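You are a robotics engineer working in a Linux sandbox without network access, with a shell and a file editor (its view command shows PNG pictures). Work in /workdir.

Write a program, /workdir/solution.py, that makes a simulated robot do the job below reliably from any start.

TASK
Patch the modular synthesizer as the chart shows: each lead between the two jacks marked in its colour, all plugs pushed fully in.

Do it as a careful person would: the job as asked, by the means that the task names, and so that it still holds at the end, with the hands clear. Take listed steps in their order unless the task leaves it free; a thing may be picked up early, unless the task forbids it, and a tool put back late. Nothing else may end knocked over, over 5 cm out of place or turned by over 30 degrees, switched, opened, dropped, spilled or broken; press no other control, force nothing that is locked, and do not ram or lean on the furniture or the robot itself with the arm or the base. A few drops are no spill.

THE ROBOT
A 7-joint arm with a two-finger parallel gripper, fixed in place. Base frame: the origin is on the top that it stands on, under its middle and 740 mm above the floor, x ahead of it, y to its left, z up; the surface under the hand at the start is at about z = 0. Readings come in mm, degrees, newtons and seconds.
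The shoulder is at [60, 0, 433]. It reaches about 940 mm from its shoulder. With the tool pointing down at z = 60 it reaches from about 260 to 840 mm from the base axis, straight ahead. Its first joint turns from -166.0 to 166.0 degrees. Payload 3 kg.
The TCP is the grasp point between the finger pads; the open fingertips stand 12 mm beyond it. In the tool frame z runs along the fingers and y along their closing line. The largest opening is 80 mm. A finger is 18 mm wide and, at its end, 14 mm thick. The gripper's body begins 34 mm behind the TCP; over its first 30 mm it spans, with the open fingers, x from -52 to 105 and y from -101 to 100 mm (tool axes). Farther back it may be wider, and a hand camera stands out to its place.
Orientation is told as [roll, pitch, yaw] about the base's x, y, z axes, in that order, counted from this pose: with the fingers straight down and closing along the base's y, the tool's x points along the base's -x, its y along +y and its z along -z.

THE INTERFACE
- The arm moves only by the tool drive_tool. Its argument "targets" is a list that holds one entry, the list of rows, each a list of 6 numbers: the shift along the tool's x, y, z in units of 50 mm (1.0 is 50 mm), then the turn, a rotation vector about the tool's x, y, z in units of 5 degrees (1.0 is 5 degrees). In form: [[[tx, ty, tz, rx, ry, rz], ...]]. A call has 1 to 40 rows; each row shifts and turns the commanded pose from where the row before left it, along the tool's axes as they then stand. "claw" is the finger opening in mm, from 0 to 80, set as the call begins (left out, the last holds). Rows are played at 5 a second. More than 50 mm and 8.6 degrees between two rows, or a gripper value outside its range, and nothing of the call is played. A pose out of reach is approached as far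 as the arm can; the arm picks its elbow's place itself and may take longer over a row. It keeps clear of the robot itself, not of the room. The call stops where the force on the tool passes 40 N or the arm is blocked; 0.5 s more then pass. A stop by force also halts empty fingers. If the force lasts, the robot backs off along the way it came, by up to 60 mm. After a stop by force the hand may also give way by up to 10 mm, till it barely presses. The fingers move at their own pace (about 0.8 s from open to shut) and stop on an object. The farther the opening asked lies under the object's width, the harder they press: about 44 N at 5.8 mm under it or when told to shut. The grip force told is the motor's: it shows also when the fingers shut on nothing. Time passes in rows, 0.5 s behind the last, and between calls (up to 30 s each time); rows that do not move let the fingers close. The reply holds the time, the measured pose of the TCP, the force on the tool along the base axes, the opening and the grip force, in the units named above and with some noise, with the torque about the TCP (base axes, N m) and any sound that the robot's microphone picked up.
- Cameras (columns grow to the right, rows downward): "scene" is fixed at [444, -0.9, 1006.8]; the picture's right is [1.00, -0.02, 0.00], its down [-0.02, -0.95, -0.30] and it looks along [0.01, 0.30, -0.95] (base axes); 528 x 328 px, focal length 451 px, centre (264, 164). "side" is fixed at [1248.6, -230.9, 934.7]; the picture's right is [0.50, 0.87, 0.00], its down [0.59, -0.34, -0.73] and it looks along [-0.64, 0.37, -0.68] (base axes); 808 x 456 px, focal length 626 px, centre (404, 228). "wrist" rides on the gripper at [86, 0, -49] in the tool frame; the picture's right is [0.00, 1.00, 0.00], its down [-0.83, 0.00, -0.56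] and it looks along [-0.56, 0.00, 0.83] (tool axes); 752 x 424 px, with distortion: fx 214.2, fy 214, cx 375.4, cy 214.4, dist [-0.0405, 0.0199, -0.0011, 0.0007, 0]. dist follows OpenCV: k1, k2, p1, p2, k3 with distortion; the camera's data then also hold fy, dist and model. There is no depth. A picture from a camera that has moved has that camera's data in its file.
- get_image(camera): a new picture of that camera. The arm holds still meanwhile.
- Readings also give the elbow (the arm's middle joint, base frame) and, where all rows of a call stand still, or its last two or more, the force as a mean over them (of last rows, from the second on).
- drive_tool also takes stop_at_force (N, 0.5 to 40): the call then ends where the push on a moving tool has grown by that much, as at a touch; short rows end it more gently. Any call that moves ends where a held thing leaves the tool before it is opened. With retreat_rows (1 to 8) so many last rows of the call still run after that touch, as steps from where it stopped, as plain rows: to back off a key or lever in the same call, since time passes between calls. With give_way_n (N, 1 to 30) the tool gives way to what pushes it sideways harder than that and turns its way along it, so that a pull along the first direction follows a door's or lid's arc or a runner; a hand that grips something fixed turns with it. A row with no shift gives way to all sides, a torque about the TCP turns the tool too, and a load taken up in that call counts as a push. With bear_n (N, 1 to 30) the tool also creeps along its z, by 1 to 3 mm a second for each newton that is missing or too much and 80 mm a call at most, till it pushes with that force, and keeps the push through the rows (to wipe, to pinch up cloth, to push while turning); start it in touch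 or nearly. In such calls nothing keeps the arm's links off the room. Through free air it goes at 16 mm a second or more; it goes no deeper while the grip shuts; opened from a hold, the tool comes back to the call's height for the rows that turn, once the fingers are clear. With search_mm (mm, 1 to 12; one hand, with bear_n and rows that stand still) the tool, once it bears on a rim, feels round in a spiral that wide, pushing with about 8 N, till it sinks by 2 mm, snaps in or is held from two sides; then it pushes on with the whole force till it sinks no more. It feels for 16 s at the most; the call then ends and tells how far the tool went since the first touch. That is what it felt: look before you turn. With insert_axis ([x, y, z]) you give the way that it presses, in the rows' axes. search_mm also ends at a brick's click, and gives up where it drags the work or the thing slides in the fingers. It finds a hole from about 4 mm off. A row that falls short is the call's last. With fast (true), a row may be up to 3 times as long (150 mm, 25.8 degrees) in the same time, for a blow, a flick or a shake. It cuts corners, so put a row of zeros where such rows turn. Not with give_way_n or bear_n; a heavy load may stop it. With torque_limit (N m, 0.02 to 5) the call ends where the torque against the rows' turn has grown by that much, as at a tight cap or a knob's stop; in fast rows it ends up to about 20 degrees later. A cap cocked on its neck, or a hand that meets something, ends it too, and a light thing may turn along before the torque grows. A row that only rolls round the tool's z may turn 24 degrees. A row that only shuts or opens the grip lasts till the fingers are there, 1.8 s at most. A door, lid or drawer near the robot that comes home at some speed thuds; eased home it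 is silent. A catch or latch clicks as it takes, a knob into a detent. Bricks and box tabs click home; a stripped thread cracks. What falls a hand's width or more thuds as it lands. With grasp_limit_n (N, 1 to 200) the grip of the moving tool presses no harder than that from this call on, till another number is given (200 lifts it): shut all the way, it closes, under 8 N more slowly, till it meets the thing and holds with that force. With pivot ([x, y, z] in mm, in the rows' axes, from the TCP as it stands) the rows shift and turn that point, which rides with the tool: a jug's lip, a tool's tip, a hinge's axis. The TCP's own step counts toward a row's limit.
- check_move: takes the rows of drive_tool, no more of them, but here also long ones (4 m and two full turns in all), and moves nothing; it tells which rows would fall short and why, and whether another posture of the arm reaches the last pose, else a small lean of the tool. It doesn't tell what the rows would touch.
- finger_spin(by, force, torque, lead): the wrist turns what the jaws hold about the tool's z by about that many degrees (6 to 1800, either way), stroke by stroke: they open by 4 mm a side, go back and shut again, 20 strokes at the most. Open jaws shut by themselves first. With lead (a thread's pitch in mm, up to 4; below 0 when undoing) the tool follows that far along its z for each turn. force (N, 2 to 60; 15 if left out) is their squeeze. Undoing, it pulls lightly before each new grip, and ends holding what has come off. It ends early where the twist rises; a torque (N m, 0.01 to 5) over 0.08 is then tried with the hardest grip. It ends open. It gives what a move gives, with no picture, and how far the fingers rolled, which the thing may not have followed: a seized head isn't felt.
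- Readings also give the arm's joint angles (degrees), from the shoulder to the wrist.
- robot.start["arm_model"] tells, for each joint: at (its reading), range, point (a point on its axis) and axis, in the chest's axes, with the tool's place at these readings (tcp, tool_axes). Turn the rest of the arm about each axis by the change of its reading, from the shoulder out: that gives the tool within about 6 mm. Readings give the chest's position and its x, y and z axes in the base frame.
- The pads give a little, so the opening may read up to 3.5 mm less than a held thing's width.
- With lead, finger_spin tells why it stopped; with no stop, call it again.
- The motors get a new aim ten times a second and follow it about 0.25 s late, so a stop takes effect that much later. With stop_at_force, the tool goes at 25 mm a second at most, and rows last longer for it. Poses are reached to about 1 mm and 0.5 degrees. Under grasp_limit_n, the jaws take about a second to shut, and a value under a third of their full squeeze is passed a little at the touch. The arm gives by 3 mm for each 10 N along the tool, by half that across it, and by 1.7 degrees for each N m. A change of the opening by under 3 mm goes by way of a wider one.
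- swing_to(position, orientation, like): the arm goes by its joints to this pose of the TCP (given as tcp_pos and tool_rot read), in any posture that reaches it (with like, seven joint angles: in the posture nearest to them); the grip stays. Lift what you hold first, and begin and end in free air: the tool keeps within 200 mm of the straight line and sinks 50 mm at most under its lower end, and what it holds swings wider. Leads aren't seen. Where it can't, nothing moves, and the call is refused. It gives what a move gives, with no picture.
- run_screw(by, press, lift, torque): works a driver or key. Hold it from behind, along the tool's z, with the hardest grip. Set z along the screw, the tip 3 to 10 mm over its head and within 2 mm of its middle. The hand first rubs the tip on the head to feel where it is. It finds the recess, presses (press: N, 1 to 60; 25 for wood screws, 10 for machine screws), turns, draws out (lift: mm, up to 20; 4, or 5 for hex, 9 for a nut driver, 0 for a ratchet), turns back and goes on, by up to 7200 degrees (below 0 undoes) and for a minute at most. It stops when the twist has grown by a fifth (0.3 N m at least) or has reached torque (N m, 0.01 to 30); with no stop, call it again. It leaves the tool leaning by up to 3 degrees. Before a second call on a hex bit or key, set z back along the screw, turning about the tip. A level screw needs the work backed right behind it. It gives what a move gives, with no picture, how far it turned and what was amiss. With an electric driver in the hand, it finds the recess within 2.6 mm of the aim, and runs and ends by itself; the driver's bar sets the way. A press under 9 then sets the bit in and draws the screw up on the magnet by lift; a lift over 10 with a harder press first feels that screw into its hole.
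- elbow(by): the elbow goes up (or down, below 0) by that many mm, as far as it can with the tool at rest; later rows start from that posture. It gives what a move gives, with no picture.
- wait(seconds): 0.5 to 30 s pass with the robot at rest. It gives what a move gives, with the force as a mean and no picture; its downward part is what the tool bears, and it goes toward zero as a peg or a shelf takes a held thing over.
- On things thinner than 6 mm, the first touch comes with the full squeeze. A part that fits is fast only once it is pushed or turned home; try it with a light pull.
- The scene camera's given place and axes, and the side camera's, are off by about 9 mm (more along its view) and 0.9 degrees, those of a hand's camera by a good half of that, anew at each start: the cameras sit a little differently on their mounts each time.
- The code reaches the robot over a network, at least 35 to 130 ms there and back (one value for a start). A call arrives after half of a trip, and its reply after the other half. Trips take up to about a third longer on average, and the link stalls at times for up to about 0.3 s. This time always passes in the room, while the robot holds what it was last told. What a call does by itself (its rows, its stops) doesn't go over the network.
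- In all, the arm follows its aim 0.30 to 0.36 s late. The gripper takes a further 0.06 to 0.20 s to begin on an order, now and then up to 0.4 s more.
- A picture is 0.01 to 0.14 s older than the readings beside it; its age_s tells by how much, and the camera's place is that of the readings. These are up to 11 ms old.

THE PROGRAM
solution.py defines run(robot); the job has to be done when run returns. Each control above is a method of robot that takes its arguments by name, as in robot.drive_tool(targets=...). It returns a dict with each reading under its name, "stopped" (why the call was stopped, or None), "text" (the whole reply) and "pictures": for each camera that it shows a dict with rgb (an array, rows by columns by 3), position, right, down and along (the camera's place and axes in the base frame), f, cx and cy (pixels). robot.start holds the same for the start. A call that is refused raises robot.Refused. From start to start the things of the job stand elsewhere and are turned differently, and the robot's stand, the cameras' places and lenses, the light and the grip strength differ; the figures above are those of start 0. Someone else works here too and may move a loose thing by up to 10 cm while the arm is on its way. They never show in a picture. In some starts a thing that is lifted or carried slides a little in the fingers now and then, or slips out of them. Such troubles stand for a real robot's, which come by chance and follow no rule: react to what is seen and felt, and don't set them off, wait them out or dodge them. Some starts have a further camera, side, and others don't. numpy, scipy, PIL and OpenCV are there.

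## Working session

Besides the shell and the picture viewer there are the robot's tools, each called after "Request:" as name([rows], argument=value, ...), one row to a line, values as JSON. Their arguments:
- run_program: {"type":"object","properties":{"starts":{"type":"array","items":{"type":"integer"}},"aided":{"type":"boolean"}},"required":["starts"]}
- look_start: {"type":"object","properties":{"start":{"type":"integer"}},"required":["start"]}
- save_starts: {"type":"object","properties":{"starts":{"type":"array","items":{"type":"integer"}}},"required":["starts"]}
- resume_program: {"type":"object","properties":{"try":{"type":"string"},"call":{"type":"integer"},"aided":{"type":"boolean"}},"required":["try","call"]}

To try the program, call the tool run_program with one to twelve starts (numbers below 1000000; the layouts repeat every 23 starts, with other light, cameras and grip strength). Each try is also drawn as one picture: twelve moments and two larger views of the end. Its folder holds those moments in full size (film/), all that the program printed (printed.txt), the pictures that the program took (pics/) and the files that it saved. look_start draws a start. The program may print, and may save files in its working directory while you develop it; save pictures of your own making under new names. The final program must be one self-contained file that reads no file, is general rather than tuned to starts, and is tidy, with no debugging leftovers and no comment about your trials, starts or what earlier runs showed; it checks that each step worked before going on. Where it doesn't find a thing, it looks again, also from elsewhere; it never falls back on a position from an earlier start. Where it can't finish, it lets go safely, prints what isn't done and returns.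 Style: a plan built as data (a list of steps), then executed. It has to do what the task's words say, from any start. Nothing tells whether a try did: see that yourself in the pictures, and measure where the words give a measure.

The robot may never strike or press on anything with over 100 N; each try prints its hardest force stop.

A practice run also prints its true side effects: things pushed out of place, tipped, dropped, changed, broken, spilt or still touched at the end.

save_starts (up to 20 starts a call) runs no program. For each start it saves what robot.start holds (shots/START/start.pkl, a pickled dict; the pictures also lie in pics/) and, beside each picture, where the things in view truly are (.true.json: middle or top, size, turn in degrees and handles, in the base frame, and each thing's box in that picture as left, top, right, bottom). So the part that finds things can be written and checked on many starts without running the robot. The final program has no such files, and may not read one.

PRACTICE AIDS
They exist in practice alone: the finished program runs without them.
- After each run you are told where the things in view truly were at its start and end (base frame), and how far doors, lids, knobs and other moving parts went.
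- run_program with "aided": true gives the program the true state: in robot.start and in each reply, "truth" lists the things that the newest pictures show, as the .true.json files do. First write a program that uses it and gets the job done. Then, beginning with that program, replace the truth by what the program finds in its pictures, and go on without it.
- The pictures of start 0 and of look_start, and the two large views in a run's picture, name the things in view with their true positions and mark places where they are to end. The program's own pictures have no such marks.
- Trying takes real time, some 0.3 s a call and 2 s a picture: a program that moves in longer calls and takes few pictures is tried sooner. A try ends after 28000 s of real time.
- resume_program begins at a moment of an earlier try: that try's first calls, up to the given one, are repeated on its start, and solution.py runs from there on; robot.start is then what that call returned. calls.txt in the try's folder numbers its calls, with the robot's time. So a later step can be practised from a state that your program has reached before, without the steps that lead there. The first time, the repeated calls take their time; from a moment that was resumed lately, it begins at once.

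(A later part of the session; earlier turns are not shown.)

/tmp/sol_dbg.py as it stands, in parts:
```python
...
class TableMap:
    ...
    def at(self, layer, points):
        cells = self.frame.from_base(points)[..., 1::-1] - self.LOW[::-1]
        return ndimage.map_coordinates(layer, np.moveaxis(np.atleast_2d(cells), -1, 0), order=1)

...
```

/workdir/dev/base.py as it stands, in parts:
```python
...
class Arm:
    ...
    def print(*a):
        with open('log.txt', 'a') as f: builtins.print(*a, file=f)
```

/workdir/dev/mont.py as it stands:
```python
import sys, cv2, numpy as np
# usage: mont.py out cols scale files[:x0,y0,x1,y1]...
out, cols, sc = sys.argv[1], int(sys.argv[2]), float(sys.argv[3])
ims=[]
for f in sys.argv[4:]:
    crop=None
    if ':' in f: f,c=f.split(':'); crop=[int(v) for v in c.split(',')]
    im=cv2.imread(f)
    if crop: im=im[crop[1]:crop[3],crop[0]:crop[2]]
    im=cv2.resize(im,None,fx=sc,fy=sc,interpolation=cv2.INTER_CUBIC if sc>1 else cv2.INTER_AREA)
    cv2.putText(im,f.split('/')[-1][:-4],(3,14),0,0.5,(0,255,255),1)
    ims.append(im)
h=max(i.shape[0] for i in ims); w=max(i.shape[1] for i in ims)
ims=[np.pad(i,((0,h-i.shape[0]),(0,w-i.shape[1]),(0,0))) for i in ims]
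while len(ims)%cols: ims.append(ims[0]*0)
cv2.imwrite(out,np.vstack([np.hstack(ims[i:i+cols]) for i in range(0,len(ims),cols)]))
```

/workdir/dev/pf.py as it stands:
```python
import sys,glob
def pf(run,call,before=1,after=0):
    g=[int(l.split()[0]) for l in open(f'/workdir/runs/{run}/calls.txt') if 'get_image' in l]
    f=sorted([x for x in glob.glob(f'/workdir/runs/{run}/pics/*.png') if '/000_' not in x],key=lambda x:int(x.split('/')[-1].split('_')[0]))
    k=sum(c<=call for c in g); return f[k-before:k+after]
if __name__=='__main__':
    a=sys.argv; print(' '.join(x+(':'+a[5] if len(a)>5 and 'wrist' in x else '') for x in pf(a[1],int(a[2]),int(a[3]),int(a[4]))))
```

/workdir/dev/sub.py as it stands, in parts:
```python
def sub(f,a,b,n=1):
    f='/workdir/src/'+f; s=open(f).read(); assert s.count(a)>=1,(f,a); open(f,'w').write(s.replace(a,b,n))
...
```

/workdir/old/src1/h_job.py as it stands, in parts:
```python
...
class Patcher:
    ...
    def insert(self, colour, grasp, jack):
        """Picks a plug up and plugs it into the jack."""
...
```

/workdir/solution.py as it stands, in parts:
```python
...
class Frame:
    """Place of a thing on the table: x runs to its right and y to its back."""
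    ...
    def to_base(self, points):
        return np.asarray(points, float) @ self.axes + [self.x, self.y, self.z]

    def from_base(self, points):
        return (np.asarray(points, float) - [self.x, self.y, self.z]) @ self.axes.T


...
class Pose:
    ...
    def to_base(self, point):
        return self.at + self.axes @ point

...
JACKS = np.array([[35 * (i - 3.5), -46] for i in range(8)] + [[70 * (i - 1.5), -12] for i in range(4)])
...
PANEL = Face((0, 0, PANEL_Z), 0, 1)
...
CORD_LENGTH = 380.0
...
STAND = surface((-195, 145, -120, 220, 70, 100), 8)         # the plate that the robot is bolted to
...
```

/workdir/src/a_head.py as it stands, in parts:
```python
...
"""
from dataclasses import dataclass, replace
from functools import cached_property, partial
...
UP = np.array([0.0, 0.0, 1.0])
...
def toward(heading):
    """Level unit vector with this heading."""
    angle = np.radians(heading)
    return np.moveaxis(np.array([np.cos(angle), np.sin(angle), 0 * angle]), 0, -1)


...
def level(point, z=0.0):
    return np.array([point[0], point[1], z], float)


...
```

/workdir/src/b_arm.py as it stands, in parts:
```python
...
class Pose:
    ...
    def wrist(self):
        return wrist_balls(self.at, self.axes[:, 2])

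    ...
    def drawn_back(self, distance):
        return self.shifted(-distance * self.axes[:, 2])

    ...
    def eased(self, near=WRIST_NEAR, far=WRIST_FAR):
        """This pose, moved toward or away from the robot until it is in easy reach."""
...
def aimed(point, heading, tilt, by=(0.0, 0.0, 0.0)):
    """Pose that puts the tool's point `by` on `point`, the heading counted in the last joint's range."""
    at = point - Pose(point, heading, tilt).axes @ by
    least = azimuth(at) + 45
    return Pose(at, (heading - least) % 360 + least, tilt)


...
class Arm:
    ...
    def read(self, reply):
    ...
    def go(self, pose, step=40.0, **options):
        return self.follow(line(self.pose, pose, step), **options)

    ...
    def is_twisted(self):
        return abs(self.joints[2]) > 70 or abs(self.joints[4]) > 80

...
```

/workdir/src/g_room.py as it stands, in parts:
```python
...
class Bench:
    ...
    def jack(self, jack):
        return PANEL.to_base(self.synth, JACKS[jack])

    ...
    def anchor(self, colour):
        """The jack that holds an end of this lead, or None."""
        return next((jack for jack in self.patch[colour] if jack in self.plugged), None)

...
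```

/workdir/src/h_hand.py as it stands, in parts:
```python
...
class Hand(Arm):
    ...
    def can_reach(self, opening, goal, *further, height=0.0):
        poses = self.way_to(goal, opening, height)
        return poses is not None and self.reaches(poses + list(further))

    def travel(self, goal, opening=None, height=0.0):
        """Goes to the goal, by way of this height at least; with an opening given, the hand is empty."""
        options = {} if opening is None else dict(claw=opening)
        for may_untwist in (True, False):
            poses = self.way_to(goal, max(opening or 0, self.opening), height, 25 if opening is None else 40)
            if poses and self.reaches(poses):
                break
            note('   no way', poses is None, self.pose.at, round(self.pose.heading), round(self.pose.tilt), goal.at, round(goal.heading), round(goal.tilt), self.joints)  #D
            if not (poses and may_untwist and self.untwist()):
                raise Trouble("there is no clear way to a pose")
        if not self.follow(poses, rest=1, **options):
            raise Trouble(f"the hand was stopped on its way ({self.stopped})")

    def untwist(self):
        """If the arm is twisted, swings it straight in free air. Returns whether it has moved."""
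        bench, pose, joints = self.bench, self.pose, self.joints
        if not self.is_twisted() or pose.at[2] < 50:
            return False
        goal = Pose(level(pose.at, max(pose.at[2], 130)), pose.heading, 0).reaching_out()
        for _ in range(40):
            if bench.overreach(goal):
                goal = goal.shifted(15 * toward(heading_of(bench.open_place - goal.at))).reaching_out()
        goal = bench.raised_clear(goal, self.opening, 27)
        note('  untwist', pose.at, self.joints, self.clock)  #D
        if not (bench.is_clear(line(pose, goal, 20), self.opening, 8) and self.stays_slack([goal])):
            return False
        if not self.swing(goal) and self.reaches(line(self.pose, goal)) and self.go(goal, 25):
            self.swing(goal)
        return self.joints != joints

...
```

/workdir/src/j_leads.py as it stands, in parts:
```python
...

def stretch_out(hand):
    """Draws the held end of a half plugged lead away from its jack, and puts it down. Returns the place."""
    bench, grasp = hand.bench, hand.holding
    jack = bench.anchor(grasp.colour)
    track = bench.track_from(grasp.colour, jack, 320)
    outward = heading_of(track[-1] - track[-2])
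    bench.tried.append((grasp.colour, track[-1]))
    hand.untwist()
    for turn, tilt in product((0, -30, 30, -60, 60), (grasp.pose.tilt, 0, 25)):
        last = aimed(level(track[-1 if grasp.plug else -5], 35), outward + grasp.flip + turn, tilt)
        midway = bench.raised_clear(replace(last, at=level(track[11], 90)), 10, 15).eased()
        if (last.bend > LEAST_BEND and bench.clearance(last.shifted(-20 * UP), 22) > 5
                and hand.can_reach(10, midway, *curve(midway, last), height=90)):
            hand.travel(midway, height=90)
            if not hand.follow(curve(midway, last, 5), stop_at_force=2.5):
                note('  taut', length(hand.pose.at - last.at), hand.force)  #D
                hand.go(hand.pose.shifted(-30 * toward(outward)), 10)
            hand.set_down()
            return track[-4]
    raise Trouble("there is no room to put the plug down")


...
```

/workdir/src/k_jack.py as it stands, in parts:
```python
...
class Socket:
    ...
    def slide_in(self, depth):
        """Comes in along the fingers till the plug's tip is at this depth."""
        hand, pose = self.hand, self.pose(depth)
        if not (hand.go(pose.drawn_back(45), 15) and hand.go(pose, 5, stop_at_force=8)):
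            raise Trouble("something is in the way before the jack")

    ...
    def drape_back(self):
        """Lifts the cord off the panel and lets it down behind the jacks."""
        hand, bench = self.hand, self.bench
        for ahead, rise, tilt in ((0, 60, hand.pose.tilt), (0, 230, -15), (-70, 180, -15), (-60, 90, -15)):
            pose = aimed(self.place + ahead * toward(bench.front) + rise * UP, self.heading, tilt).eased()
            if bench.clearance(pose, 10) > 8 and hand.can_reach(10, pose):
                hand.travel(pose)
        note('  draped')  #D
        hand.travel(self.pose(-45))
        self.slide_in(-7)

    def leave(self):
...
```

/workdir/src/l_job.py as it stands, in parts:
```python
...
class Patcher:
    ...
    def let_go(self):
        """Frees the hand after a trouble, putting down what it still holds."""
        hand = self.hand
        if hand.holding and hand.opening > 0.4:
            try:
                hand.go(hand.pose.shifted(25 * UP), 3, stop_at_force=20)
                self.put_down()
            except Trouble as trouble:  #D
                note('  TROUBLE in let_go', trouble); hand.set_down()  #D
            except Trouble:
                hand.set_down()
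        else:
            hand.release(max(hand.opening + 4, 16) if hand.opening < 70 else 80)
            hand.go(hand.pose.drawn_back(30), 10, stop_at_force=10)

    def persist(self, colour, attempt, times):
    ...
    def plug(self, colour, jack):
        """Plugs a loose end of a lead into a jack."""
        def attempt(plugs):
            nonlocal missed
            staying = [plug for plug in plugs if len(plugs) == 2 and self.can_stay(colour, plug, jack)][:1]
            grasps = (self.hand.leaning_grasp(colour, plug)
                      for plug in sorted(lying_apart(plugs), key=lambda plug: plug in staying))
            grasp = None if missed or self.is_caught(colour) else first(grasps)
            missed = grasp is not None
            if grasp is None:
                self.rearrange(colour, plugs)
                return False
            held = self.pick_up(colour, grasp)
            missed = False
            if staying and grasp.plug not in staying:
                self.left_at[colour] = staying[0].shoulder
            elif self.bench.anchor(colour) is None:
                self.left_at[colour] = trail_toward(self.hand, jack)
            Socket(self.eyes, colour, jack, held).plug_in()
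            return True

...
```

View /workdir/v/a.png

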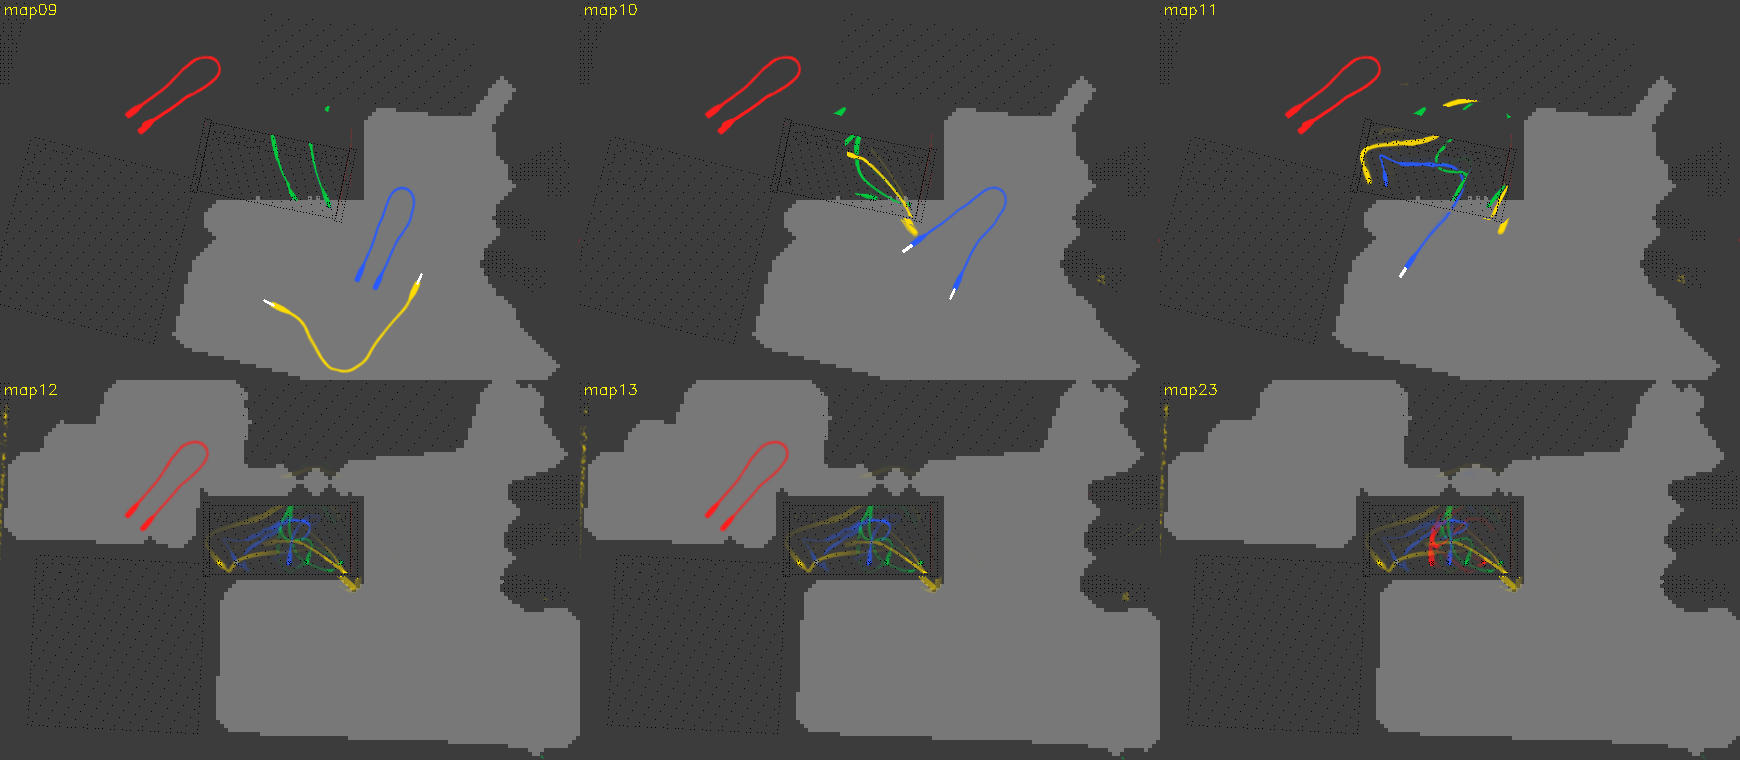

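```bash
cd /workdir; sed -n '266,300p' runs/028_start63/calls.txt | cut -c1-150; python3 dev/mont.py v/a.png 2 1 $(python3 dev/pf.py 028_start63 290 2 2); ls runs/028_start63/film
```

```text
266 484.5 s swing_to
267 488.7 s swing_to
268 489.9 s swing_to
269 490.1 s check_move
270 490.1 s check_move
271 495.4 s drive_tool
272 495.4 s get_image
273 495.5 s check_move
274 497.2 s drive_tool
275 497.2 s get_image
276 497.4 s check_move
277 497.4 s check_move
278 498.9 s drive_tool
279 502.7 s drive_tool
280 506.4 s drive_tool
281 508.4 s drive_tool
282 510.9 s drive_tool
283 511.0 s check_move
284 519.7 s drive_tool
285 520.9 s drive_tool
286 521.0 s check_move
287 521.0 s check_move
288 523.3 s drive_tool
289 523.3 s get_image
290 524.7 s drive_tool
291 527.4 s drive_tool
292 528.6 s drive_tool
293 533.5 s drive_tool
294 536.6 s drive_tool
295 538.5 s drive_tool
296 540.1 s drive_tool
297 540.4 s check_move
298 546.4 s drive_tool
299 546.5 s get_image
300 546.5 s check_move
00_0s.png
01_54s.png
02_94s.png
03_155s.png
04_246s.png
05_343s.png
06_525s.png
07_689s.png
08_886s.png
09_1117s.png
10_1309s.png
11_1603s.png
```

View /workdir/v/a.png

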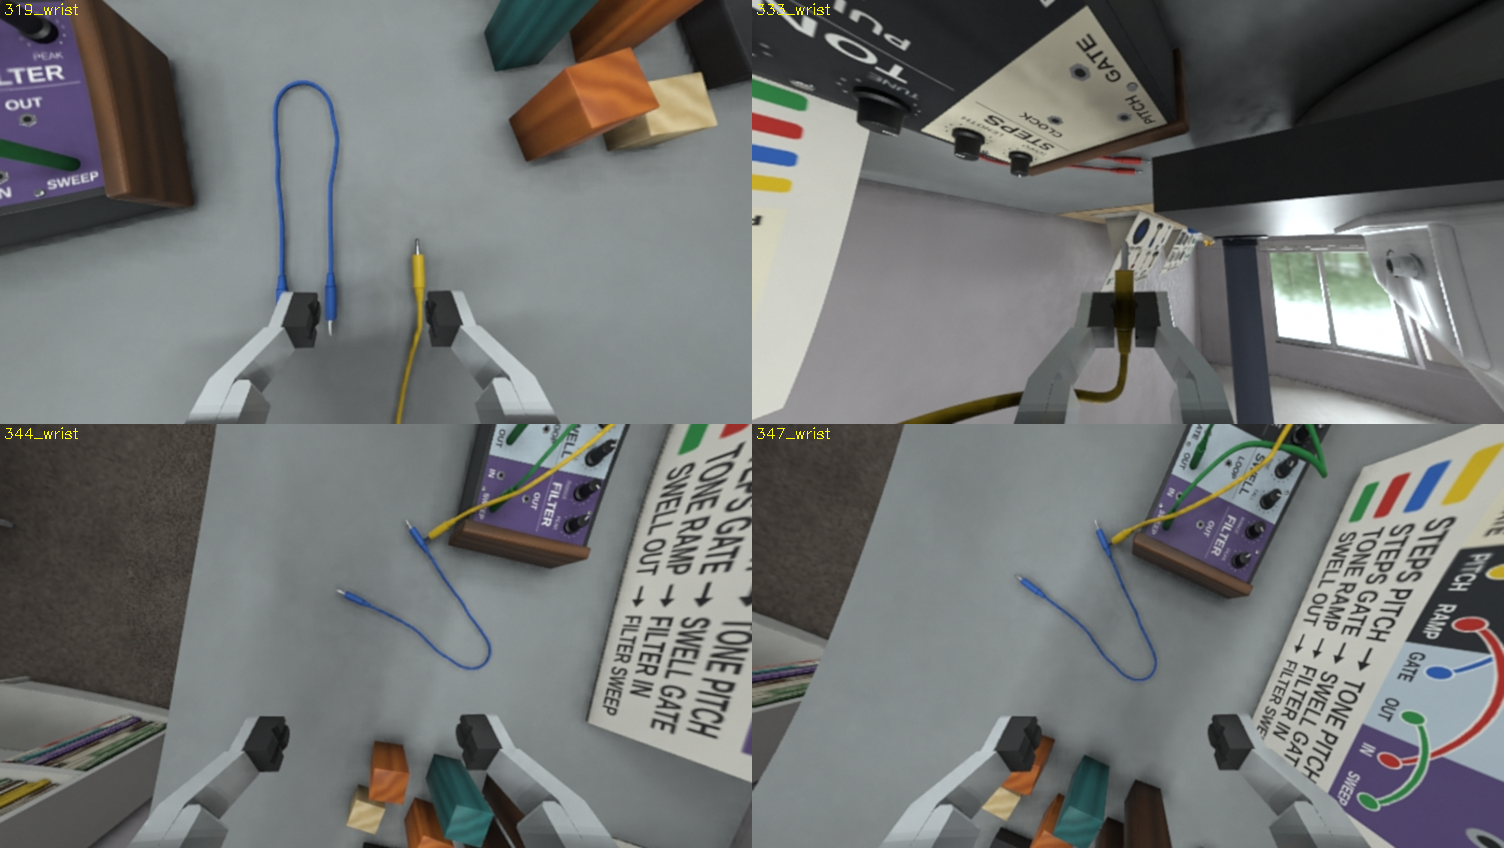

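```bash
cd /workdir; cat > dev/t19.py <<'E'
import sys,glob,pickle; sys.path.insert(0,'/workdir')
from solution import *
for d in sorted(glob.glob('runs/02[68]_*')):
    s=pickle.load(open(d+'/state.pkl','rb')); f=Frame(*s['synth']); J=PANEL.to_base(f,JACKS)
    n=int(d.split('start')[1])
    print(d[5:],n%23,np.round(s['synth']),'to stand',cKDTree(STAND[:,:2]).query(J[:,:2])[0].round()[:5],'base in synth',f.from_base(np.zeros(3)).round()[:2])
print(JACKS, CORD_LENGTH)
E
python3 dev/t19.py
```

```text
026_start46 0 [447. 362.   3.] to stand [203. 235. 268. 302. 336.] base in synth [-464. -339.]
026_start47 1 [359. 298.   4.] to stand [ 98. 133. 167. 202. 237.] base in synth [-381. -270.]
026_start48 2 [451. 280.  -6.] to stand [181. 215. 250. 284. 319.] base in synth [-421. -322.]
026_start49 3 [ 315. -300.  -60.] to stand [119. 154. 189. 224. 259.] base in synth [-417. -125.]
026_start50 4 [441. 275.  -1.] to stand [173. 208. 243. 278. 313.] base in synth [-437. -280.]
026_start51 5 [454. 313.  18.] to stand [207. 241. 275. 310. 344.] base in synth [-529. -154.]
026_start52 6 [457. 303.   6.] to stand [197. 232. 267. 302. 337.] base in synth [-487. -252.]
026_start53 7 [460. -47. -46.] to stand [197. 222. 246. 270. 294.] base in synth [-353. -299.]
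026_start54 8 [457. 241.  -1.] to stand [189. 224. 259. 294. 329.] base in synth [-453. -249.]
026_start55 9 [433. 293.  -2.] to stand [167. 202. 236. 271. 305.] base in synth [-425. -305.]
026_start56 10 [400. 307.  -6.] to stand [139. 170. 203. 236. 270.] base in synth [-366. -346.]
026_start57 11 [448. 244. -17.] to stand [174. 206. 240. 273. 306.] base in synth [-356. -366.]
028_start58 12 [453. 342.  19.] to stand [210. 245. 280. 315. 350.] base in synth [-538. -180.]
028_start59 13 [ 527. -117.  -59.] to stand [279. 297. 315. 333. 354.] base in synth [-375. -388.]
028_start60 14 [390. 312.  -6.] to stand [132. 162. 194. 227. 261.] base in synth [-355. -350.]
028_start61 15 [442. 304.   0.] to stand [179. 213. 247. 282. 317.] base in synth [-443. -303.]
028_start62 16 [ 256. -312.  -83.] to stand [ 91. 123. 157. 191. 225.] base in synth [-340. -218.]
028_start63 17 [290. 275.   3.] to stand [ 25.  60.  95. 130. 165.] base in synth [-303. -260.]
028_start64 18 [ 219. -305.  -85.] to stand [ 69. 104. 138. 173. 208.] base in synth [-322. -192.]
028_start65 19 [432. 256.  -8.] to stand [159. 194. 229. 263. 298.] base in synth [-392. -313.]
028_start66 20 [437.  70. -46.] to stand [174. 198. 222. 246. 270.] base in synth [-251. -364.]
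028_start67 21 [443. 282.  -0.] to stand [176. 211. 246. 281. 316.] base in synth [-441. -286.]
028_start68 22 [465. -94. -48.] to stand [204. 227. 250. 274. 297.] base in synth [-379. -285.]
028_start72 3 [ 270. -295.  -79.] to stand [ 85. 117. 150. 183. 217.] base in synth [-340. -210.]
[[-122.5  -46. ]
 [ -87.5  -46. ]
 [ -52.5  -46. ]
 [ -17.5  -46. ]
 [  17.5  -46. ]
 [  52.5  -46. ]
 [  87.5  -46. ]
 [ 122.5  -46. ]
 [-105.   -12. ]
 [ -35.   -12. ]
 [  35.   -12. ]
 [ 105.   -12. ]] 380.0
```

```bash
cd /workdir; cat > dev/lastpics.py <<'E'
import sys,glob
for r in sys.argv[2:]:
    f=sorted([x for x in glob.glob(f'/workdir/runs/*_start{r}/pics/*wrist.png') if '/02[68]' or 1],key=lambda x:(x.split('/')[-3],int(x.split('/')[-1].split('_')[0])))
    print(f[int(sys.argv[1])],end=' ')
E
python3 dev/mont.py v/a.png 4 0.6 $(python3 dev/lastpics.py -2 46 47 48 49 50 53 56 57 58 59 60 61 64 65 66 72)
```

```text
(no output)
```

View /workdir/v/a.png

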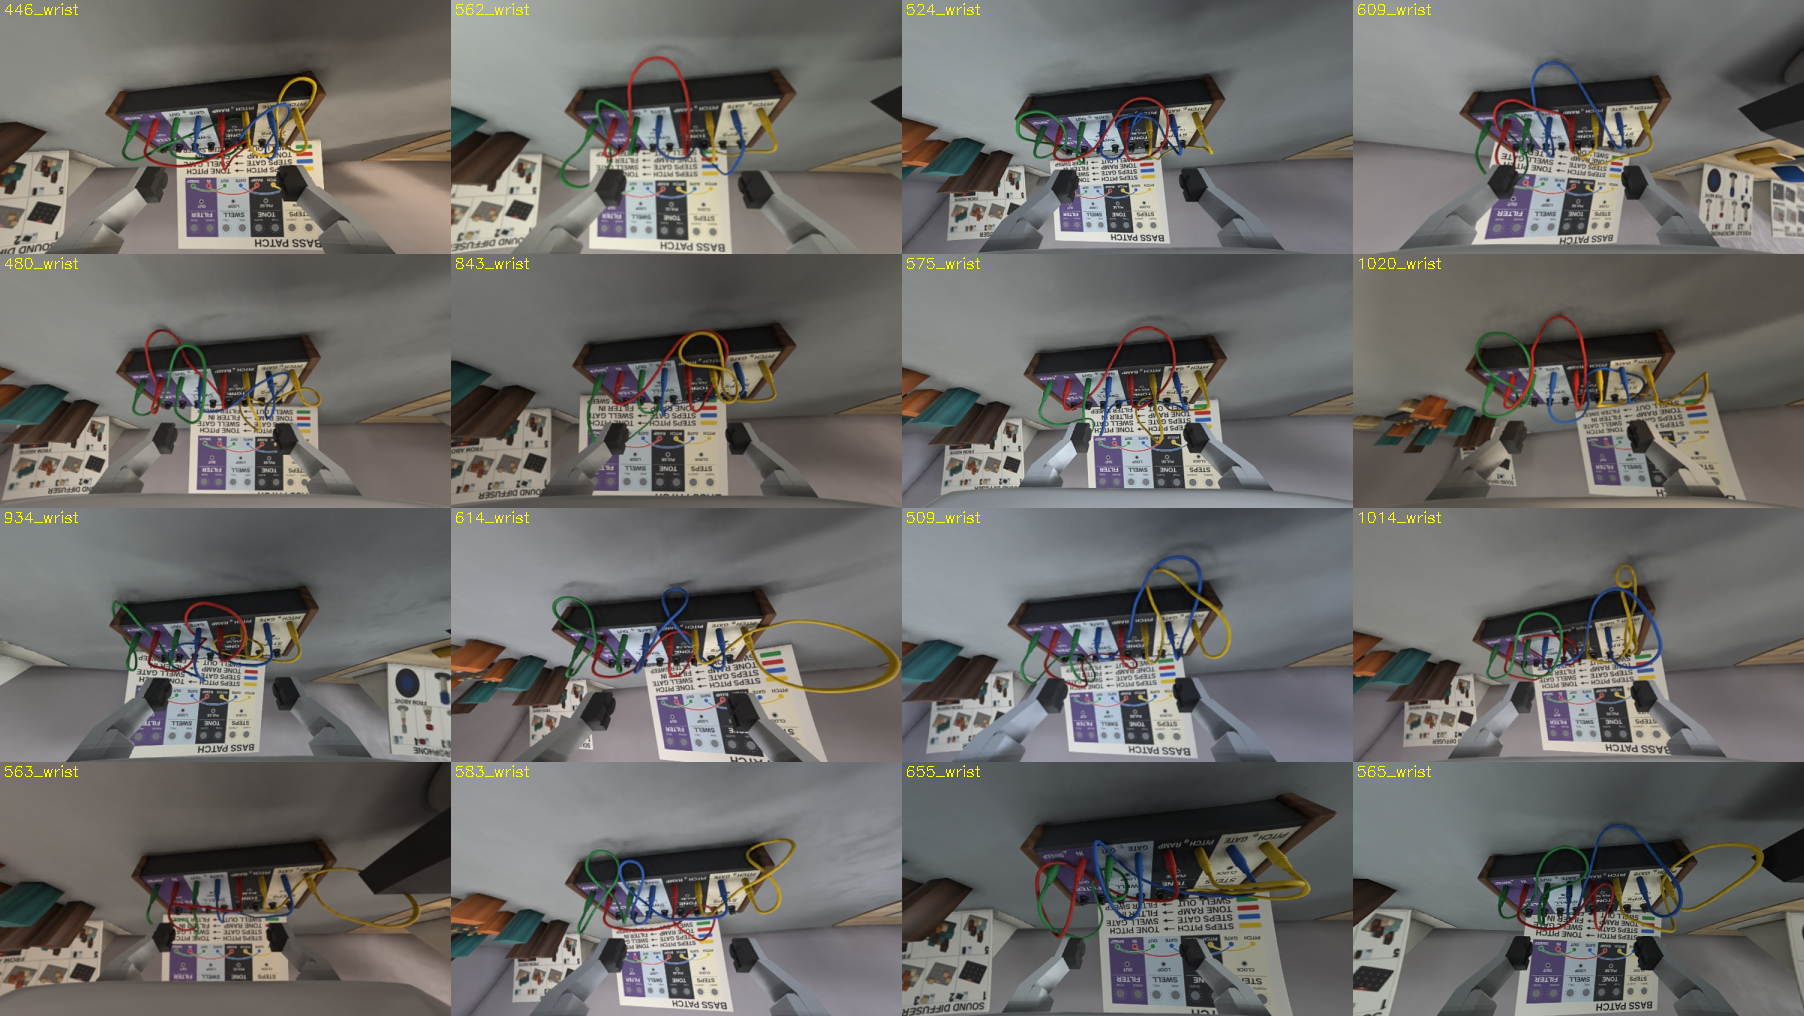

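```bash
cd /workdir; cp -r src old/src7; cat dev/t17.py; cat dev/sub.py; cat src/c_cam.py | sed -n 1,114p
```

```text
exec(open('/workdir/dev/t8.py').read().split("if __name__")[0])
note=lambda *a:None
for s in range(23):
    pt=setup(s); b=pt.bench; print(s,end=' ')
    for c in range(4):
        if pt.is_caught(c):
            ps=sorted(pt.eyes.loose_plugs(c),key=partial(pt.risk_of_pull,c)); print(COLOURS[c][0],end=':')
            for p in ps:
                k=b.catch(c,p.behind(37)); print('(%.0f,%.0f)%s%s'%(*k.spot[:2],'P'*bool(k.past_corner),'J'*bool(k.may_jam)),end='')
            print(end=' ')
    print(''.join(str(st.arguments[1]) for st in pt.plan_plugging()))
def sub(f,a,b,n=1):
    f='/workdir/src/'+f; s=open(f).read(); assert s.count(a)>=1,(f,a); open(f,'w').write(s.replace(a,b,n))
def between(f,a,b,new):
    f='/workdir/src/'+f; s=open(f).read(); i=s.index(a); j=s.index(b,i+1) if b else len(s); open(f,'w').write(s[:i]+new+s[j:])
# ---------------------------------------------------------------- the hand and its camera

COLOURS = ["yellow", "blue", "red", "green"]
HUES = [(46, 9, 0.73), (220, 14, 0.62), (-2, 12, 0.66), (132, 22, 0.51)]      # hue, its spread, saturation
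DARK = 24.0             # pixels below this brightness show no sure colour


def hand_boxes(opening):
    """The hand as boxes in tool axes (x from, to, y from, to, z from, to), the fingers first."""
    gap = opening / 2
    return np.array([
        [-9.5, 9.5, gap, gap + 14, -10, 12], [-9.5, 9.5, -gap - 14, -gap, -10, 12],
        [-10.5, 10.5, gap + 5, gap + 26, -36, -10], [-10.5, 10.5, -gap - 26, -gap - 5, -36, -10],
        [-22, 22, -101, 101, -55, -35], [-30, 30, -101, 101, -105, -55], [-52, -30, -18, 18, -85, -45],
        [72, 111, -16, 16, -88, -48], [30, 80, -6, 6, -105, -70], [-45, 45, -45, 45, -160, -105],
        [-36, 36, -98, -45, -150, -105], [-12, 12, 45, 100, -135, -105], [-48, 48, -48, 48, -290, -160]])


def corners_of(box):
    return np.array([[x, y, z] for x in box[:2] for y in box[2:4] for z in box[4:]], float)


class Picture:
    """A picture of the wrist camera. `mount` corrects its given data: shift, turn, focal length, centre."""

    def __init__(self, shot, opening, mount):
        self.shot, self.opening = shot, opening
        self.rgb = shot["rgb"].astype(np.float32)
        self.given = Rotation.from_matrix(np.column_stack([shot["right"], shot["down"], shot["along"]]))
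        self.correct(mount)

    def correct(self, mount):
        self.eye = np.array(self.shot["position"]) + self.given.apply(mount[:3])
        self.axes = (self.given * Rotation.from_rotvec(mount[3:6], degrees=True)).as_matrix()
        self.focal = np.array([self.shot["f"], self.shot.get("fy", self.shot["f"])]) * (1 + mount[6] / 100)
        self.centre = np.array([self.shot["cx"], self.shot["cy"]]) - 0.5 + mount[7:9]

    def distorted(self, flat):
        k1, k2, p1, p2, k3 = self.shot.get("dist", np.zeros(5))
        x, y = flat[..., 0], flat[..., 1]
        r2 = np.minimum(x * x + y * y, 5)
        gain = 1 + r2 * (k1 + r2 * (k2 + r2 * k3))
        return np.stack([x * gain + 2 * p1 * x * y + p2 * (r2 + 2 * x * x),
                         y * gain + 2 * p2 * x * y + p1 * (r2 + 2 * y * y)], -1)

    def project(self, points):
        seen = (points - self.eye) @ self.axes
        flat = np.where(seen[..., 2:] > 1, seen[..., :2] / np.maximum(seen[..., 2:], 1), 4)
        return self.distorted(np.clip(flat, -4, 4)) * self.focal + self.centre

    def rays(self, pixels):
        flat = bent = (pixels - self.centre) / self.focal
        for _ in range(12):
            flat = flat + 0.6 * (bent - self.distorted(flat))
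        rays = flat @ self.axes.T[:2] + self.axes[:, 2]
        return rays / length(rays)[..., None]

    def on_plane(self, pixels, point, normal=UP):
        rays = self.rays(pixels)
        return self.eye + rays * ((point - self.eye) @ normal / (rays @ normal))[..., None]

    def sample(self, image, points):
        """Values of an image of this picture's size at the points, and which of the points show."""
        pixels = self.project(points).astype(np.float32)
        shape = pixels.shape[:-1]
        pixels = pixels.reshape(shape[0], -1, 2)
        values = cv2.remap(image, pixels, None, cv2.INTER_LINEAR).reshape(shape + image.shape[2:])
        return values, cv2.remap(self.beside_hand, pixels, None, cv2.INTER_NEAREST).reshape(shape) > 0

    def outside(self, solids):
        """Mask of the pixels that none of these solids covers; each is the hull of its points."""
        mask = np.ones(self.rgb.shape[:2], np.uint8)
        for points in solids:
            points = points[(points - self.eye) @ self.axes[:, 2] > 10]
            if len(points):
                cv2.fillConvexPoly(mask, cv2.convexHull(np.rint(self.project(points)).astype(np.int32)), 0)
        return mask

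    @cached_property
    def beside_hand(self):
        """Mask of the pixels that the hand does not cover."""
        to_camera = np.array([[0, 1, 0], [-0.829, 0, -0.559], [-0.559, 0, 0.829]])
        boxes = [(corners_of(box) - CAMERA_IN_TOOL) @ to_camera.T for box in hand_boxes(self.opening)[:4]]
        mask = self.outside(self.shot["position"] + self.given.apply(np.vstack(boxes[side::2])) for side in (0, 1))
        mask[int(self.centre[1] + 0.75 * self.focal[1]):] = 0
        return cv2.erode(mask, np.ones((5, 5)), borderValue=0)

    @cached_property
    def balanced(self):
        """The picture without its colour cast."""
        pixels = np.log(self.rgb[::4, ::4].reshape(-1, 3) + 1)
        tints = (pixels - pixels.mean(1, keepdims=True))[pixels.mean(1) >= np.percentile(pixels.mean(1), 40)]
        cast = np.zeros(3)
        for width in (0.15, 0.1, 0.05, 0.03):
            cast = np.average(tints, 0, np.exp(-(length(tints - cast) / width) ** 2) + 1e-9)
        return self.rgb / np.exp(cast).astype(np.float32)

    @cached_property
    def smooth(self):
        return cv2.GaussianBlur(self.balanced, None, 2)

    @cached_property
    def saturation(self):
        return cv2.cvtColor(self.smooth, cv2.COLOR_RGB2HSV)[..., 1]

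    @cached_property
    def cover(self):
        """For each pixel and each lead's colour, the share of the pixel that has this colour."""
        hue, saturation, value = cv2.split(cv2.cvtColor(cv2.GaussianBlur(self.balanced, None, 0.6), cv2.COLOR_RGB2HSV))
        return np.dstack([np.clip((saturation / full - 0.2) / 0.6, 0, 1) * np.clip(2 * value / DARK - 1, 0, 1)
                          * np.clip(3 - 2.2 * abs(wrapped(hue - middle)) / spread, 0, 1)
                          for middle, spread, full in HUES])
```

```bash
cd /workdir; python3 - <<'E'
exec(open('dev/sub.py').read())
sub('a_head.py','from dataclasses import','from contextlib import suppress\nfrom dataclasses import')
sub('b_arm.py','return abs(self.joints[2]) > 70 or','return abs(self.joints[0]) > 145 or abs(self.joints[2]) > 70 or')
sub('h_hand.py','may_untwist and self.untwist()','may_untwist and self.untwist(anyway=True)')
sub('h_hand.py','def untwist(self):','def untwist(self, anyway=False):')
sub('h_hand.py','if not self.is_twisted() or pose.at[2] < 50:','if not (anyway or self.is_twisted()) or pose.at[2] < 50:')
sub('l_job.py','''            hand.go(hand.pose.drawn_back(30), 10, stop_at_force=10)
''','''            with suppress(Trouble):
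                hand.go(hand.pose.drawn_back(30), 10, stop_at_force=10)
''')
sub('l_job.py','''                self.left_at[colour] = staying[0].shoulder
''','''                self.left_at[colour] = staying[0].shoulder
                carry_past(self.hand, staying[0], jack)
''')
sub('j_leads.py','''def stretch_out(hand):''','''def carry_past(hand, plug, jack):
    """Brings the held plug between the lead's other plug and a jack, so that the cord keeps off the panel."""
    pose = aimed(level(0.7 * plug.shoulder + 0.3 * hand.bench.jack(jack), 150), hand.bench.front, 0).eased(270)
    if hand.can_reach(10, pose):
        hand.travel(pose)


def stretch_out(hand):''')
sub('k_jack.py','''        for ahead, rise, tilt in ((0, 60, hand.pose.tilt), (0, 230, -15), (-70, 180, -15), (-60, 90, -15)):
            pose = aimed(self.place + ahead * toward(bench.front) + rise * UP, self.heading, tilt).eased()''',
'''        for back, rise, tilt in ((0, 60, hand.pose.tilt), (0, 230, -15), (85, 180, -15), (70, 90, -15)):
            pose = aimed(self.place + back * toward(bench.front + 155) + rise * UP, self.heading, tilt).eased()''')
sub('k_jack.py','''        self.slide_in(-7)
        for clear_jack''','''        if self.bench.anchor(self.colour) is not None and (True or self.bench.may_reach_stand(self.colour)):
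            self.drape_back()
        else:
            self.slide_in(-7)
        for clear_jack''')
E
dev/build.sh; python3 -c "import solution"
```

```text
2008 solution.py
```

Request:
run_program(starts=[62,63,64,59,72,70,76,69])

```text
start 62: the program ran to its end; ended at 1450 s after 977 calls; force stops 0; side effects: none; picture: runs/029_start62/film.png
truly, at the start (base frame, mm): yellow patch lead middle [206.0, -120.0, 2.0]; yellow plug middle [100.0, -170.0, 5.0], turned 125.0 degrees; yellow plug middle [123.0, -203.0, 5.0], turned 125.0 degrees; blue patch lead middle [270.0, -550.0, 2.0]; blue plug middle [155.0, -575.0, 5.0], turned 112.0 degrees; blue plug middle [170.0, -612.0, 5.0], turned 112.0 degrees; red patch lead middle [342.0, 89.0, 2.0]; red plug middle [225.0, 77.0, 5.0], turned 106.0 degrees; red plug middle [236.0, 38.0, 5.0], turned 106.0 degrees; green patch lead middle [170.0, -488.0, 2.0]; green plug middle [68.0, -430.0, 5.0], turned 70.0 degrees; green plug middle [55.0, -468.0, 5.0], turned 70.0 degrees; modular synthesizer middle [274.0, -302.0, 34.0], turned -92.0 degrees; patch chart middle [531.0, -222.0, 133.0], turned -86.0 degrees
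truly, at the end (base frame, mm): yellow patch lead middle [237.0, -248.0, 87.0]; yellow plug middle [221.0, -183.0, 63.0], turned 119.0 degrees; yellow plug middle [222.0, -253.0, 63.0], turned -41.0 degrees; blue patch lead middle [228.0, -270.0, 83.0]; blue plug middle [223.0, -323.0, 63.0], turned -77.0 degrees; blue plug middle [221.0, -218.0, 63.0], turned 114.0 degrees; red patch lead middle [207.0, -287.0, 85.0]; red plug middle [224.0, -393.0, 63.0], turned -151.0 degrees; red plug middle [222.0, -288.0, 63.0], turned 66.0 degrees; green patch lead middle [292.0, -397.0, 92.0]; green plug middle [225.0, -428.0, 63.0], turned -24.0 degrees; green plug middle [223.0, -358.0, 63.0], turned 97.0 degrees
All leads are patched.

start 63: the program ran to its end; ended at 1052 s after 655 calls; force stops 0; side effects: none; picture: runs/029_start63/film.png
truly, at the start (base frame, mm): yellow patch lead middle [249.0, 179.0, 12.0]; yellow plug middle [154.0, 112.0, 5.0], turned 156.0 degrees; yellow plug middle [189.0, 95.0, 5.0], turned 156.0 degrees; blue patch lead middle [545.0, 223.0, 2.0]; blue plug middle [507.0, 112.0, 5.0], turned 171.0 degrees; blue plug middle [546.0, 106.0, 5.0], turned 171.0 degrees; red patch lead middle [72.0, 393.0, 2.0]; red plug middle [-14.0, 314.0, 5.0], turned 143.0 degrees; red plug middle [17.0, 289.0, 5.0], turned 143.0 degrees; green patch lead middle [407.0, 233.0, 2.0]; green plug middle [381.0, 119.0, 5.0], turned 178.0 degrees; green plug middle [422.0, 117.0, 5.0], turned 177.0 degrees; modular synthesizer middle [297.0, 299.0, 34.0], turned 15.0 degrees
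truly, at the end (base frame, mm): yellow patch lead middle [204.0, 283.0, 93.0]; yellow plug middle [253.0, 235.0, 63.0], turned 49.0 degrees; yellow plug middle [184.0, 222.0, 63.0], turned 43.0 degrees; blue patch lead middle [259.0, 301.0, 83.0]; blue plug middle [322.0, 249.0, 63.0], turned 38.0 degrees; blue plug middle [219.0, 229.0, 63.0], turned -151.0 degrees; red patch lead middle [386.0, 264.0, 85.0]; red plug middle [288.0, 242.0, 63.0], turned -167.0 degrees; red plug middle [391.0, 262.0, 63.0], turned -125.0 degrees; green patch lead middle [435.0, 294.0, 81.0]; green plug middle [356.0, 255.0, 63.0], turned -92.0 degrees; green plug middle [425.0, 268.0, 63.0], turned 73.0 degrees
All leads are patched.

start 64: the program ran to its end; ended at 2176 s after 1280 calls; force stops 0; side effects: none; picture: runs/029_start64/film.png
truly, at the start (base frame, mm): yellow patch lead middle [171.0, -187.0, 2.0]; yellow plug middle [67.0, -135.0, 5.0], turned 73.0 degrees; yellow plug middle [55.0, -173.0, 5.0], turned 73.0 degrees; blue patch lead middle [154.0, -597.0, 2.0]; blue plug middle [39.0, -566.0, 5.0], turned 91.0 degrees; blue plug middle [40.0, -606.0, 5.0], turned 91.0 degrees; red patch lead middle [357.0, -1.0, 2.0]; red plug middle [240.0, 7.0, 5.0], turned 96.0 degrees; red plug middle [244.0, -32.0, 5.0], turned 96.0 degrees; green patch lead middle [247.0, -515.0, 2.0]; green plug middle [131.0, -527.0, 5.0], turned 106.0 degrees; green plug middle [142.0, -566.0, 5.0], turned 106.0 degrees; modular synthesizer middle [221.0, -304.0, 34.0], turned -89.0 degrees; patch chart middle [510.0, -326.0, 133.0], turned -91.0 degrees
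truly, at the end (base frame, mm): yellow patch lead middle [265.0, -220.0, 99.0]; yellow plug middle [209.0, -236.0, 63.0], turned -77.0 degrees; yellow plug middle [219.0, -166.0, 63.0], turned -23.0 degrees; blue patch lead middle [226.0, -293.0, 74.0]; blue plug middle [214.0, -201.0, 63.0], turned 122.0 degrees; blue plug middle [211.0, -320.0, 71.0], turned -43.0 degrees; red patch lead middle [257.0, -332.0, 84.0]; red plug middle [188.0, -374.0, 63.0], turned 129.0 degrees; red plug middle [204.0, -270.0, 63.0], turned 87.0 degrees; green patch lead middle [249.0, -401.0, 94.0]; green plug middle [183.0, -409.0, 63.0], turned -53.0 degrees; green plug middle [193.0, -339.0, 63.0], turned 80.0 degrees; modular synthesizer middle [247.0, -294.0, 34.0], turned -99.0 degrees
Could not plug the blue lead into jack 5: the fingers missed the lead.

start 59: the program ran to its end; ended at 945 s after 570 calls; force stops 0; side effects: none; picture: runs/029_start59/film.png
truly, at the start (base frame, mm): yellow patch lead middle [376.0, -51.0, 2.0]; yellow plug middle [264.0, -84.0, 5.0], turned 116.0 degrees; yellow plug middle [281.0, -120.0, 5.0], turned 116.0 degrees; blue patch lead middle [672.0, -330.0, 2.0]; blue plug middle [567.0, -384.0, 5.0], turned 153.0 degrees; blue plug middle [603.0, -402.0, 5.0], turned 153.0 degrees; red patch lead middle [338.0, 37.0, 2.0]; red plug middle [221.0, 30.0, 5.0], turned 103.0 degrees; red plug middle [230.0, -9.0, 5.0], turned 103.0 degrees; green patch lead middle [760.0, -189.0, 2.0]; green plug middle [669.0, -263.0, 5.0], turned 139.0 degrees; green plug middle [699.0, -289.0, 5.0], turned 139.0 degrees; modular synthesizer middle [535.0, -106.0, 34.0], turned -64.0 degrees; patch chart middle [676.0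, 110.0, 133.0], turned -43.0 degrees
truly, at the end (base frame, mm): yellow patch lead middle [493.0, -66.0, 89.0]; yellow plug middle [462.0, -98.0, 63.0], turned 14.0 degrees; yellow plug middle [424.0, -39.0, 63.0], turned 179.0 degrees; blue patch lead middle [528.0, -94.0, 93.0]; blue plug middle [499.0, -157.0, 63.0], turned -64.0 degrees; blue plug middle [443.0, -69.0, 63.0], turned 132.0 degrees; red patch lead middle [570.0, -168.0, 94.0]; red plug middle [537.0, -216.0, 63.0], turned 174.0 degrees; red plug middle [481.0, -128.0, 63.0], turned 116.0 degrees; green patch lead middle [525.0, -229.0, 70.0]; green plug middle [556.0, -246.0, 63.0], turned 19.0 degrees; green plug middle [518.0, -187.0, 63.0], turned 123.0 degrees; modular synthesizer middle [529.0, -118.0, 34.0], turned -57.0 degrees
All leads are patched.

start 72: the program ran to its end; ended at 1205 s after 747 calls; force stops 0; side effects: none; picture: runs/029_start72/film.png
truly, at the start (base frame, mm): yellow patch lead middle [287.0, -68.0, 2.0]; yellow plug middle [172.0, -46.0, 5.0], turned 89.0 degrees; yellow plug middle [171.0, -86.0, 5.0], turned 89.0 degrees; blue patch lead middle [161.0, -527.0, 2.0]; blue plug middle [53.0, -571.0, 5.0], turned 121.0 degrees; blue plug middle [74.0, -605.0, 5.0], turned 122.0 degrees; red patch lead middle [307.0, 36.0, 2.0]; red plug middle [189.0, 33.0, 5.0], turned 102.0 degrees; red plug middle [197.0, -6.0, 5.0], turned 102.0 degrees; green patch lead middle [251.0, -456.0, 3.0]; green plug middle [139.0, -494.0, 5.0], turned 115.0 degrees; green plug middle [165.0, -535.0, 5.0], turned 124.0 degrees; orange block middle [162.0, -760.0, 30.0], turned -85.0 degrees
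truly, at the end (base frame, mm): yellow patch lead middle [230.0, -212.0, 78.0]; yellow plug middle [202.0, -184.0, 63.0], turned -109.0 degrees; yellow plug middle [215.0, -253.0, 63.0], turned -89.0 degrees; blue patch lead middle [287.0, -262.0, 86.0]; blue plug middle [208.0, -218.0, 63.0], turned 91.0 degrees; blue plug middle [228.0, -322.0, 63.0], turned 110.0 degrees; red patch lead middle [210.0, -353.0, 66.0]; red plug middle [222.0, -287.0, 63.0], turned 91.0 degrees; red plug middle [242.0, -390.0, 63.0], turned 159.0 degrees; green patch lead middle [205.0, -370.0, 58.0]; green plug middle [235.0, -356.0, 63.0], turned -176.0 degrees; green plug middle [248.0, -424.0, 63.0], turned -163.0 degrees
All leads are patched.

start 70: the program ran to its end; ended at 840 s after 530 calls; force stops 0; side effects: none; picture: runs/029_start70/film.png
truly, at the start (base frame, mm): yellow patch lead middle [108.0, 390.0, 4.0]; yellow plug middle [102.0, 273.0, 5.0], turned -175.0 degrees; yellow plug middle [141.0, 279.0, 5.0], turned -170.0 degrees; blue patch lead middle [706.0, 272.0, 2.0]; blue plug middle [665.0, 163.0, 5.0], turned 169.0 degrees; blue plug middle [704.0, 155.0, 5.0], turned 169.0 degrees; red patch lead middle [65.0, 394.0, 2.0]; red plug middle [-1.0, 310.0, 5.0], turned 160.0 degrees; red plug middle [17.0, 278.0, 5.0], turned 151.0 degrees; green patch lead middle [442.0, 226.0, 2.0]; green plug middle [431.0, 109.0, 5.0], turned -176.0 degrees; green plug middle [471.0, 112.0, 5.0], turned -176.0 degrees; modular synthesizer middle [360.0, 302.0, 34.0], turned 6.0 degrees; patch chart middle [426.0, 553.0, 133.0], turned 3.0 degrees
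truly, at the end (base frame, mm): yellow patch lead middle [283.0, 313.0, 81.0]; yellow plug middle [240.0, 243.0, 63.0], turned -159.0 degrees; yellow plug middle [310.0, 249.0, 63.0], turned -133.0 degrees; blue patch lead middle [321.0, 318.0, 87.0]; blue plug middle [275.0, 246.0, 63.0], turned -166.0 degrees; blue plug middle [380.0, 254.0, 63.0], turned -132.0 degrees; red patch lead middle [370.0, 317.0, 93.0]; red plug middle [345.0, 251.0, 63.0], turned -167.0 degrees; red plug middle [450.0, 261.0, 63.0], turned -7.0 degrees; green patch lead middle [427.0, 270.0, 80.0]; green plug middle [485.0, 263.0, 63.0], turned 101.0 degrees; green plug middle [415.0, 257.0, 63.0], turned -23.0 degrees
All leads are patched.

start 76: the program ran to its end; ended at 905 s after 567 calls; force stops 0; side effects: none; picture: runs/029_start76/film.png
truly, at the start (base frame, mm): yellow patch lead middle [266.0, 115.0, 2.0]; yellow plug middle [208.0, 13.0, 5.0], turned 160.0 degrees; yellow plug middle [246.0, 0.0, 5.0], turned 160.0 degrees; blue patch lead middle [515.0, -320.0, 2.0]; blue plug middle [398.0, -334.0, 5.0], turned 106.0 degrees; blue plug middle [409.0, -372.0, 5.0], turned 106.0 degrees; red patch lead middle [351.0, 214.0, 3.0]; red plug middle [236.0, 187.0, 5.0], turned 114.0 degrees; red plug middle [259.0, 139.0, 6.0], turned 118.0 degrees; green patch lead middle [479.0, -142.0, 2.0]; green plug middle [392.0, -221.0, 5.0], turned 142.0 degrees; green plug middle [424.0, -245.0, 5.0], turned 142.0 degrees; patch chart middle [685.0, 29.0, 133.0], turned -51.0 degrees; modular synthesizer middle [461.0, -47.0, 34.0], turned -46.0 degrees
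truly, at the end (base frame, mm): yellow patch lead middle [363.0, 7.0, 91.0]; yellow plug middle [342.0, 10.0, 63.0], turned 157.0 degrees; yellow plug middle [391.0, -41.0, 63.0], turned -147.0 degrees; blue patch lead middle [457.0, -10.0, 109.0]; blue plug middle [440.0, -91.0, 63.0], turned -39.0 degrees; blue plug middle [367.0, -16.0, 63.0], turned 127.0 degrees; red patch lead middle [420.0, -102.0, 66.0]; red plug middle [415.0, -66.0, 63.0], turned 137.0 degrees; red plug middle [488.0, -142.0, 63.0], turned -87.0 degrees; green patch lead middle [444.0, -111.0, 75.0]; green plug middle [464.0, -116.0, 63.0], turned -34.0 degrees; green plug middle [513.0, -167.0, 63.0], turned 95.0 degrees
All leads are patched.

start 69: the program ran to its end; ended at 1752 s after 1086 calls; force stops 2, the hardest at 40 N; side effects: scrap tray was pushed out of place; picture: runs/029_start69/film.png
truly, at the start (base frame, mm): yellow patch lead middle [326.0, 193.0, 2.0]; yellow plug middle [298.0, 80.0, 5.0], turned 176.0 degrees; yellow plug middle [338.0, 77.0, 5.0], turned 176.0 degrees; blue patch lead middle [770.0, 220.0, 2.0]; blue plug middle [723.0, 112.0, 5.0], turned 167.0 degrees; blue plug middle [762.0, 103.0, 5.0], turned 167.0 degrees; red patch lead middle [149.0, 405.0, 2.0]; red plug middle [99.0, 298.0, 5.0], turned 165.0 degrees; red plug middle [138.0, 288.0, 5.0], turned 165.0 degrees; green patch lead middle [595.0, 198.0, 2.0]; green plug middle [580.0, 82.0, 5.0], turned -178.0 degrees; green plug middle [620.0, 83.0, 5.0], turned -178.0 degrees; modular synthesizer middle [441.0, 351.0, 34.0], turned -2.0 degrees; patch chart middle [375.0, 599.0, 133.0], turned -1.0 degrees
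truly, at the end (base frame, mm): yellow patch lead middle [346.0, 300.0, 85.0]; yellow plug middle [289.0, 313.0, 64.0], turned -166.0 degrees; yellow plug middle [393.0, 320.0, 57.0], turned -94.0 degrees; blue patch lead middle [419.0, 260.0, 76.0]; blue plug middle [422.0, 271.0, 63.0], turned 127.0 degrees; blue plug middle [322.0, 302.0, 63.0], turned 119.0 degrees; red patch lead middle [465.0, 321.0, 92.0]; red plug middle [389.0, 281.0, 63.0], turned 173.0 degrees; red plug middle [489.0, 249.0, 63.0], turned 51.0 degrees; green patch lead middle [446.0, 243.0, 77.0]; green plug middle [456.0, 260.0, 63.0], turned -134.0 degrees; green plug middle [522.0, 239.0, 63.0], turned -102.0 degrees; scrap tray middle [361.0, 87.0, 13.0], turned 3.0 degrees; modular synthesizer middle [420.0, 320.0, 34.0], turned -18.0 degrees
Could not plug the yellow lead into jack 3: the lead cannot be taken anywhere.
```

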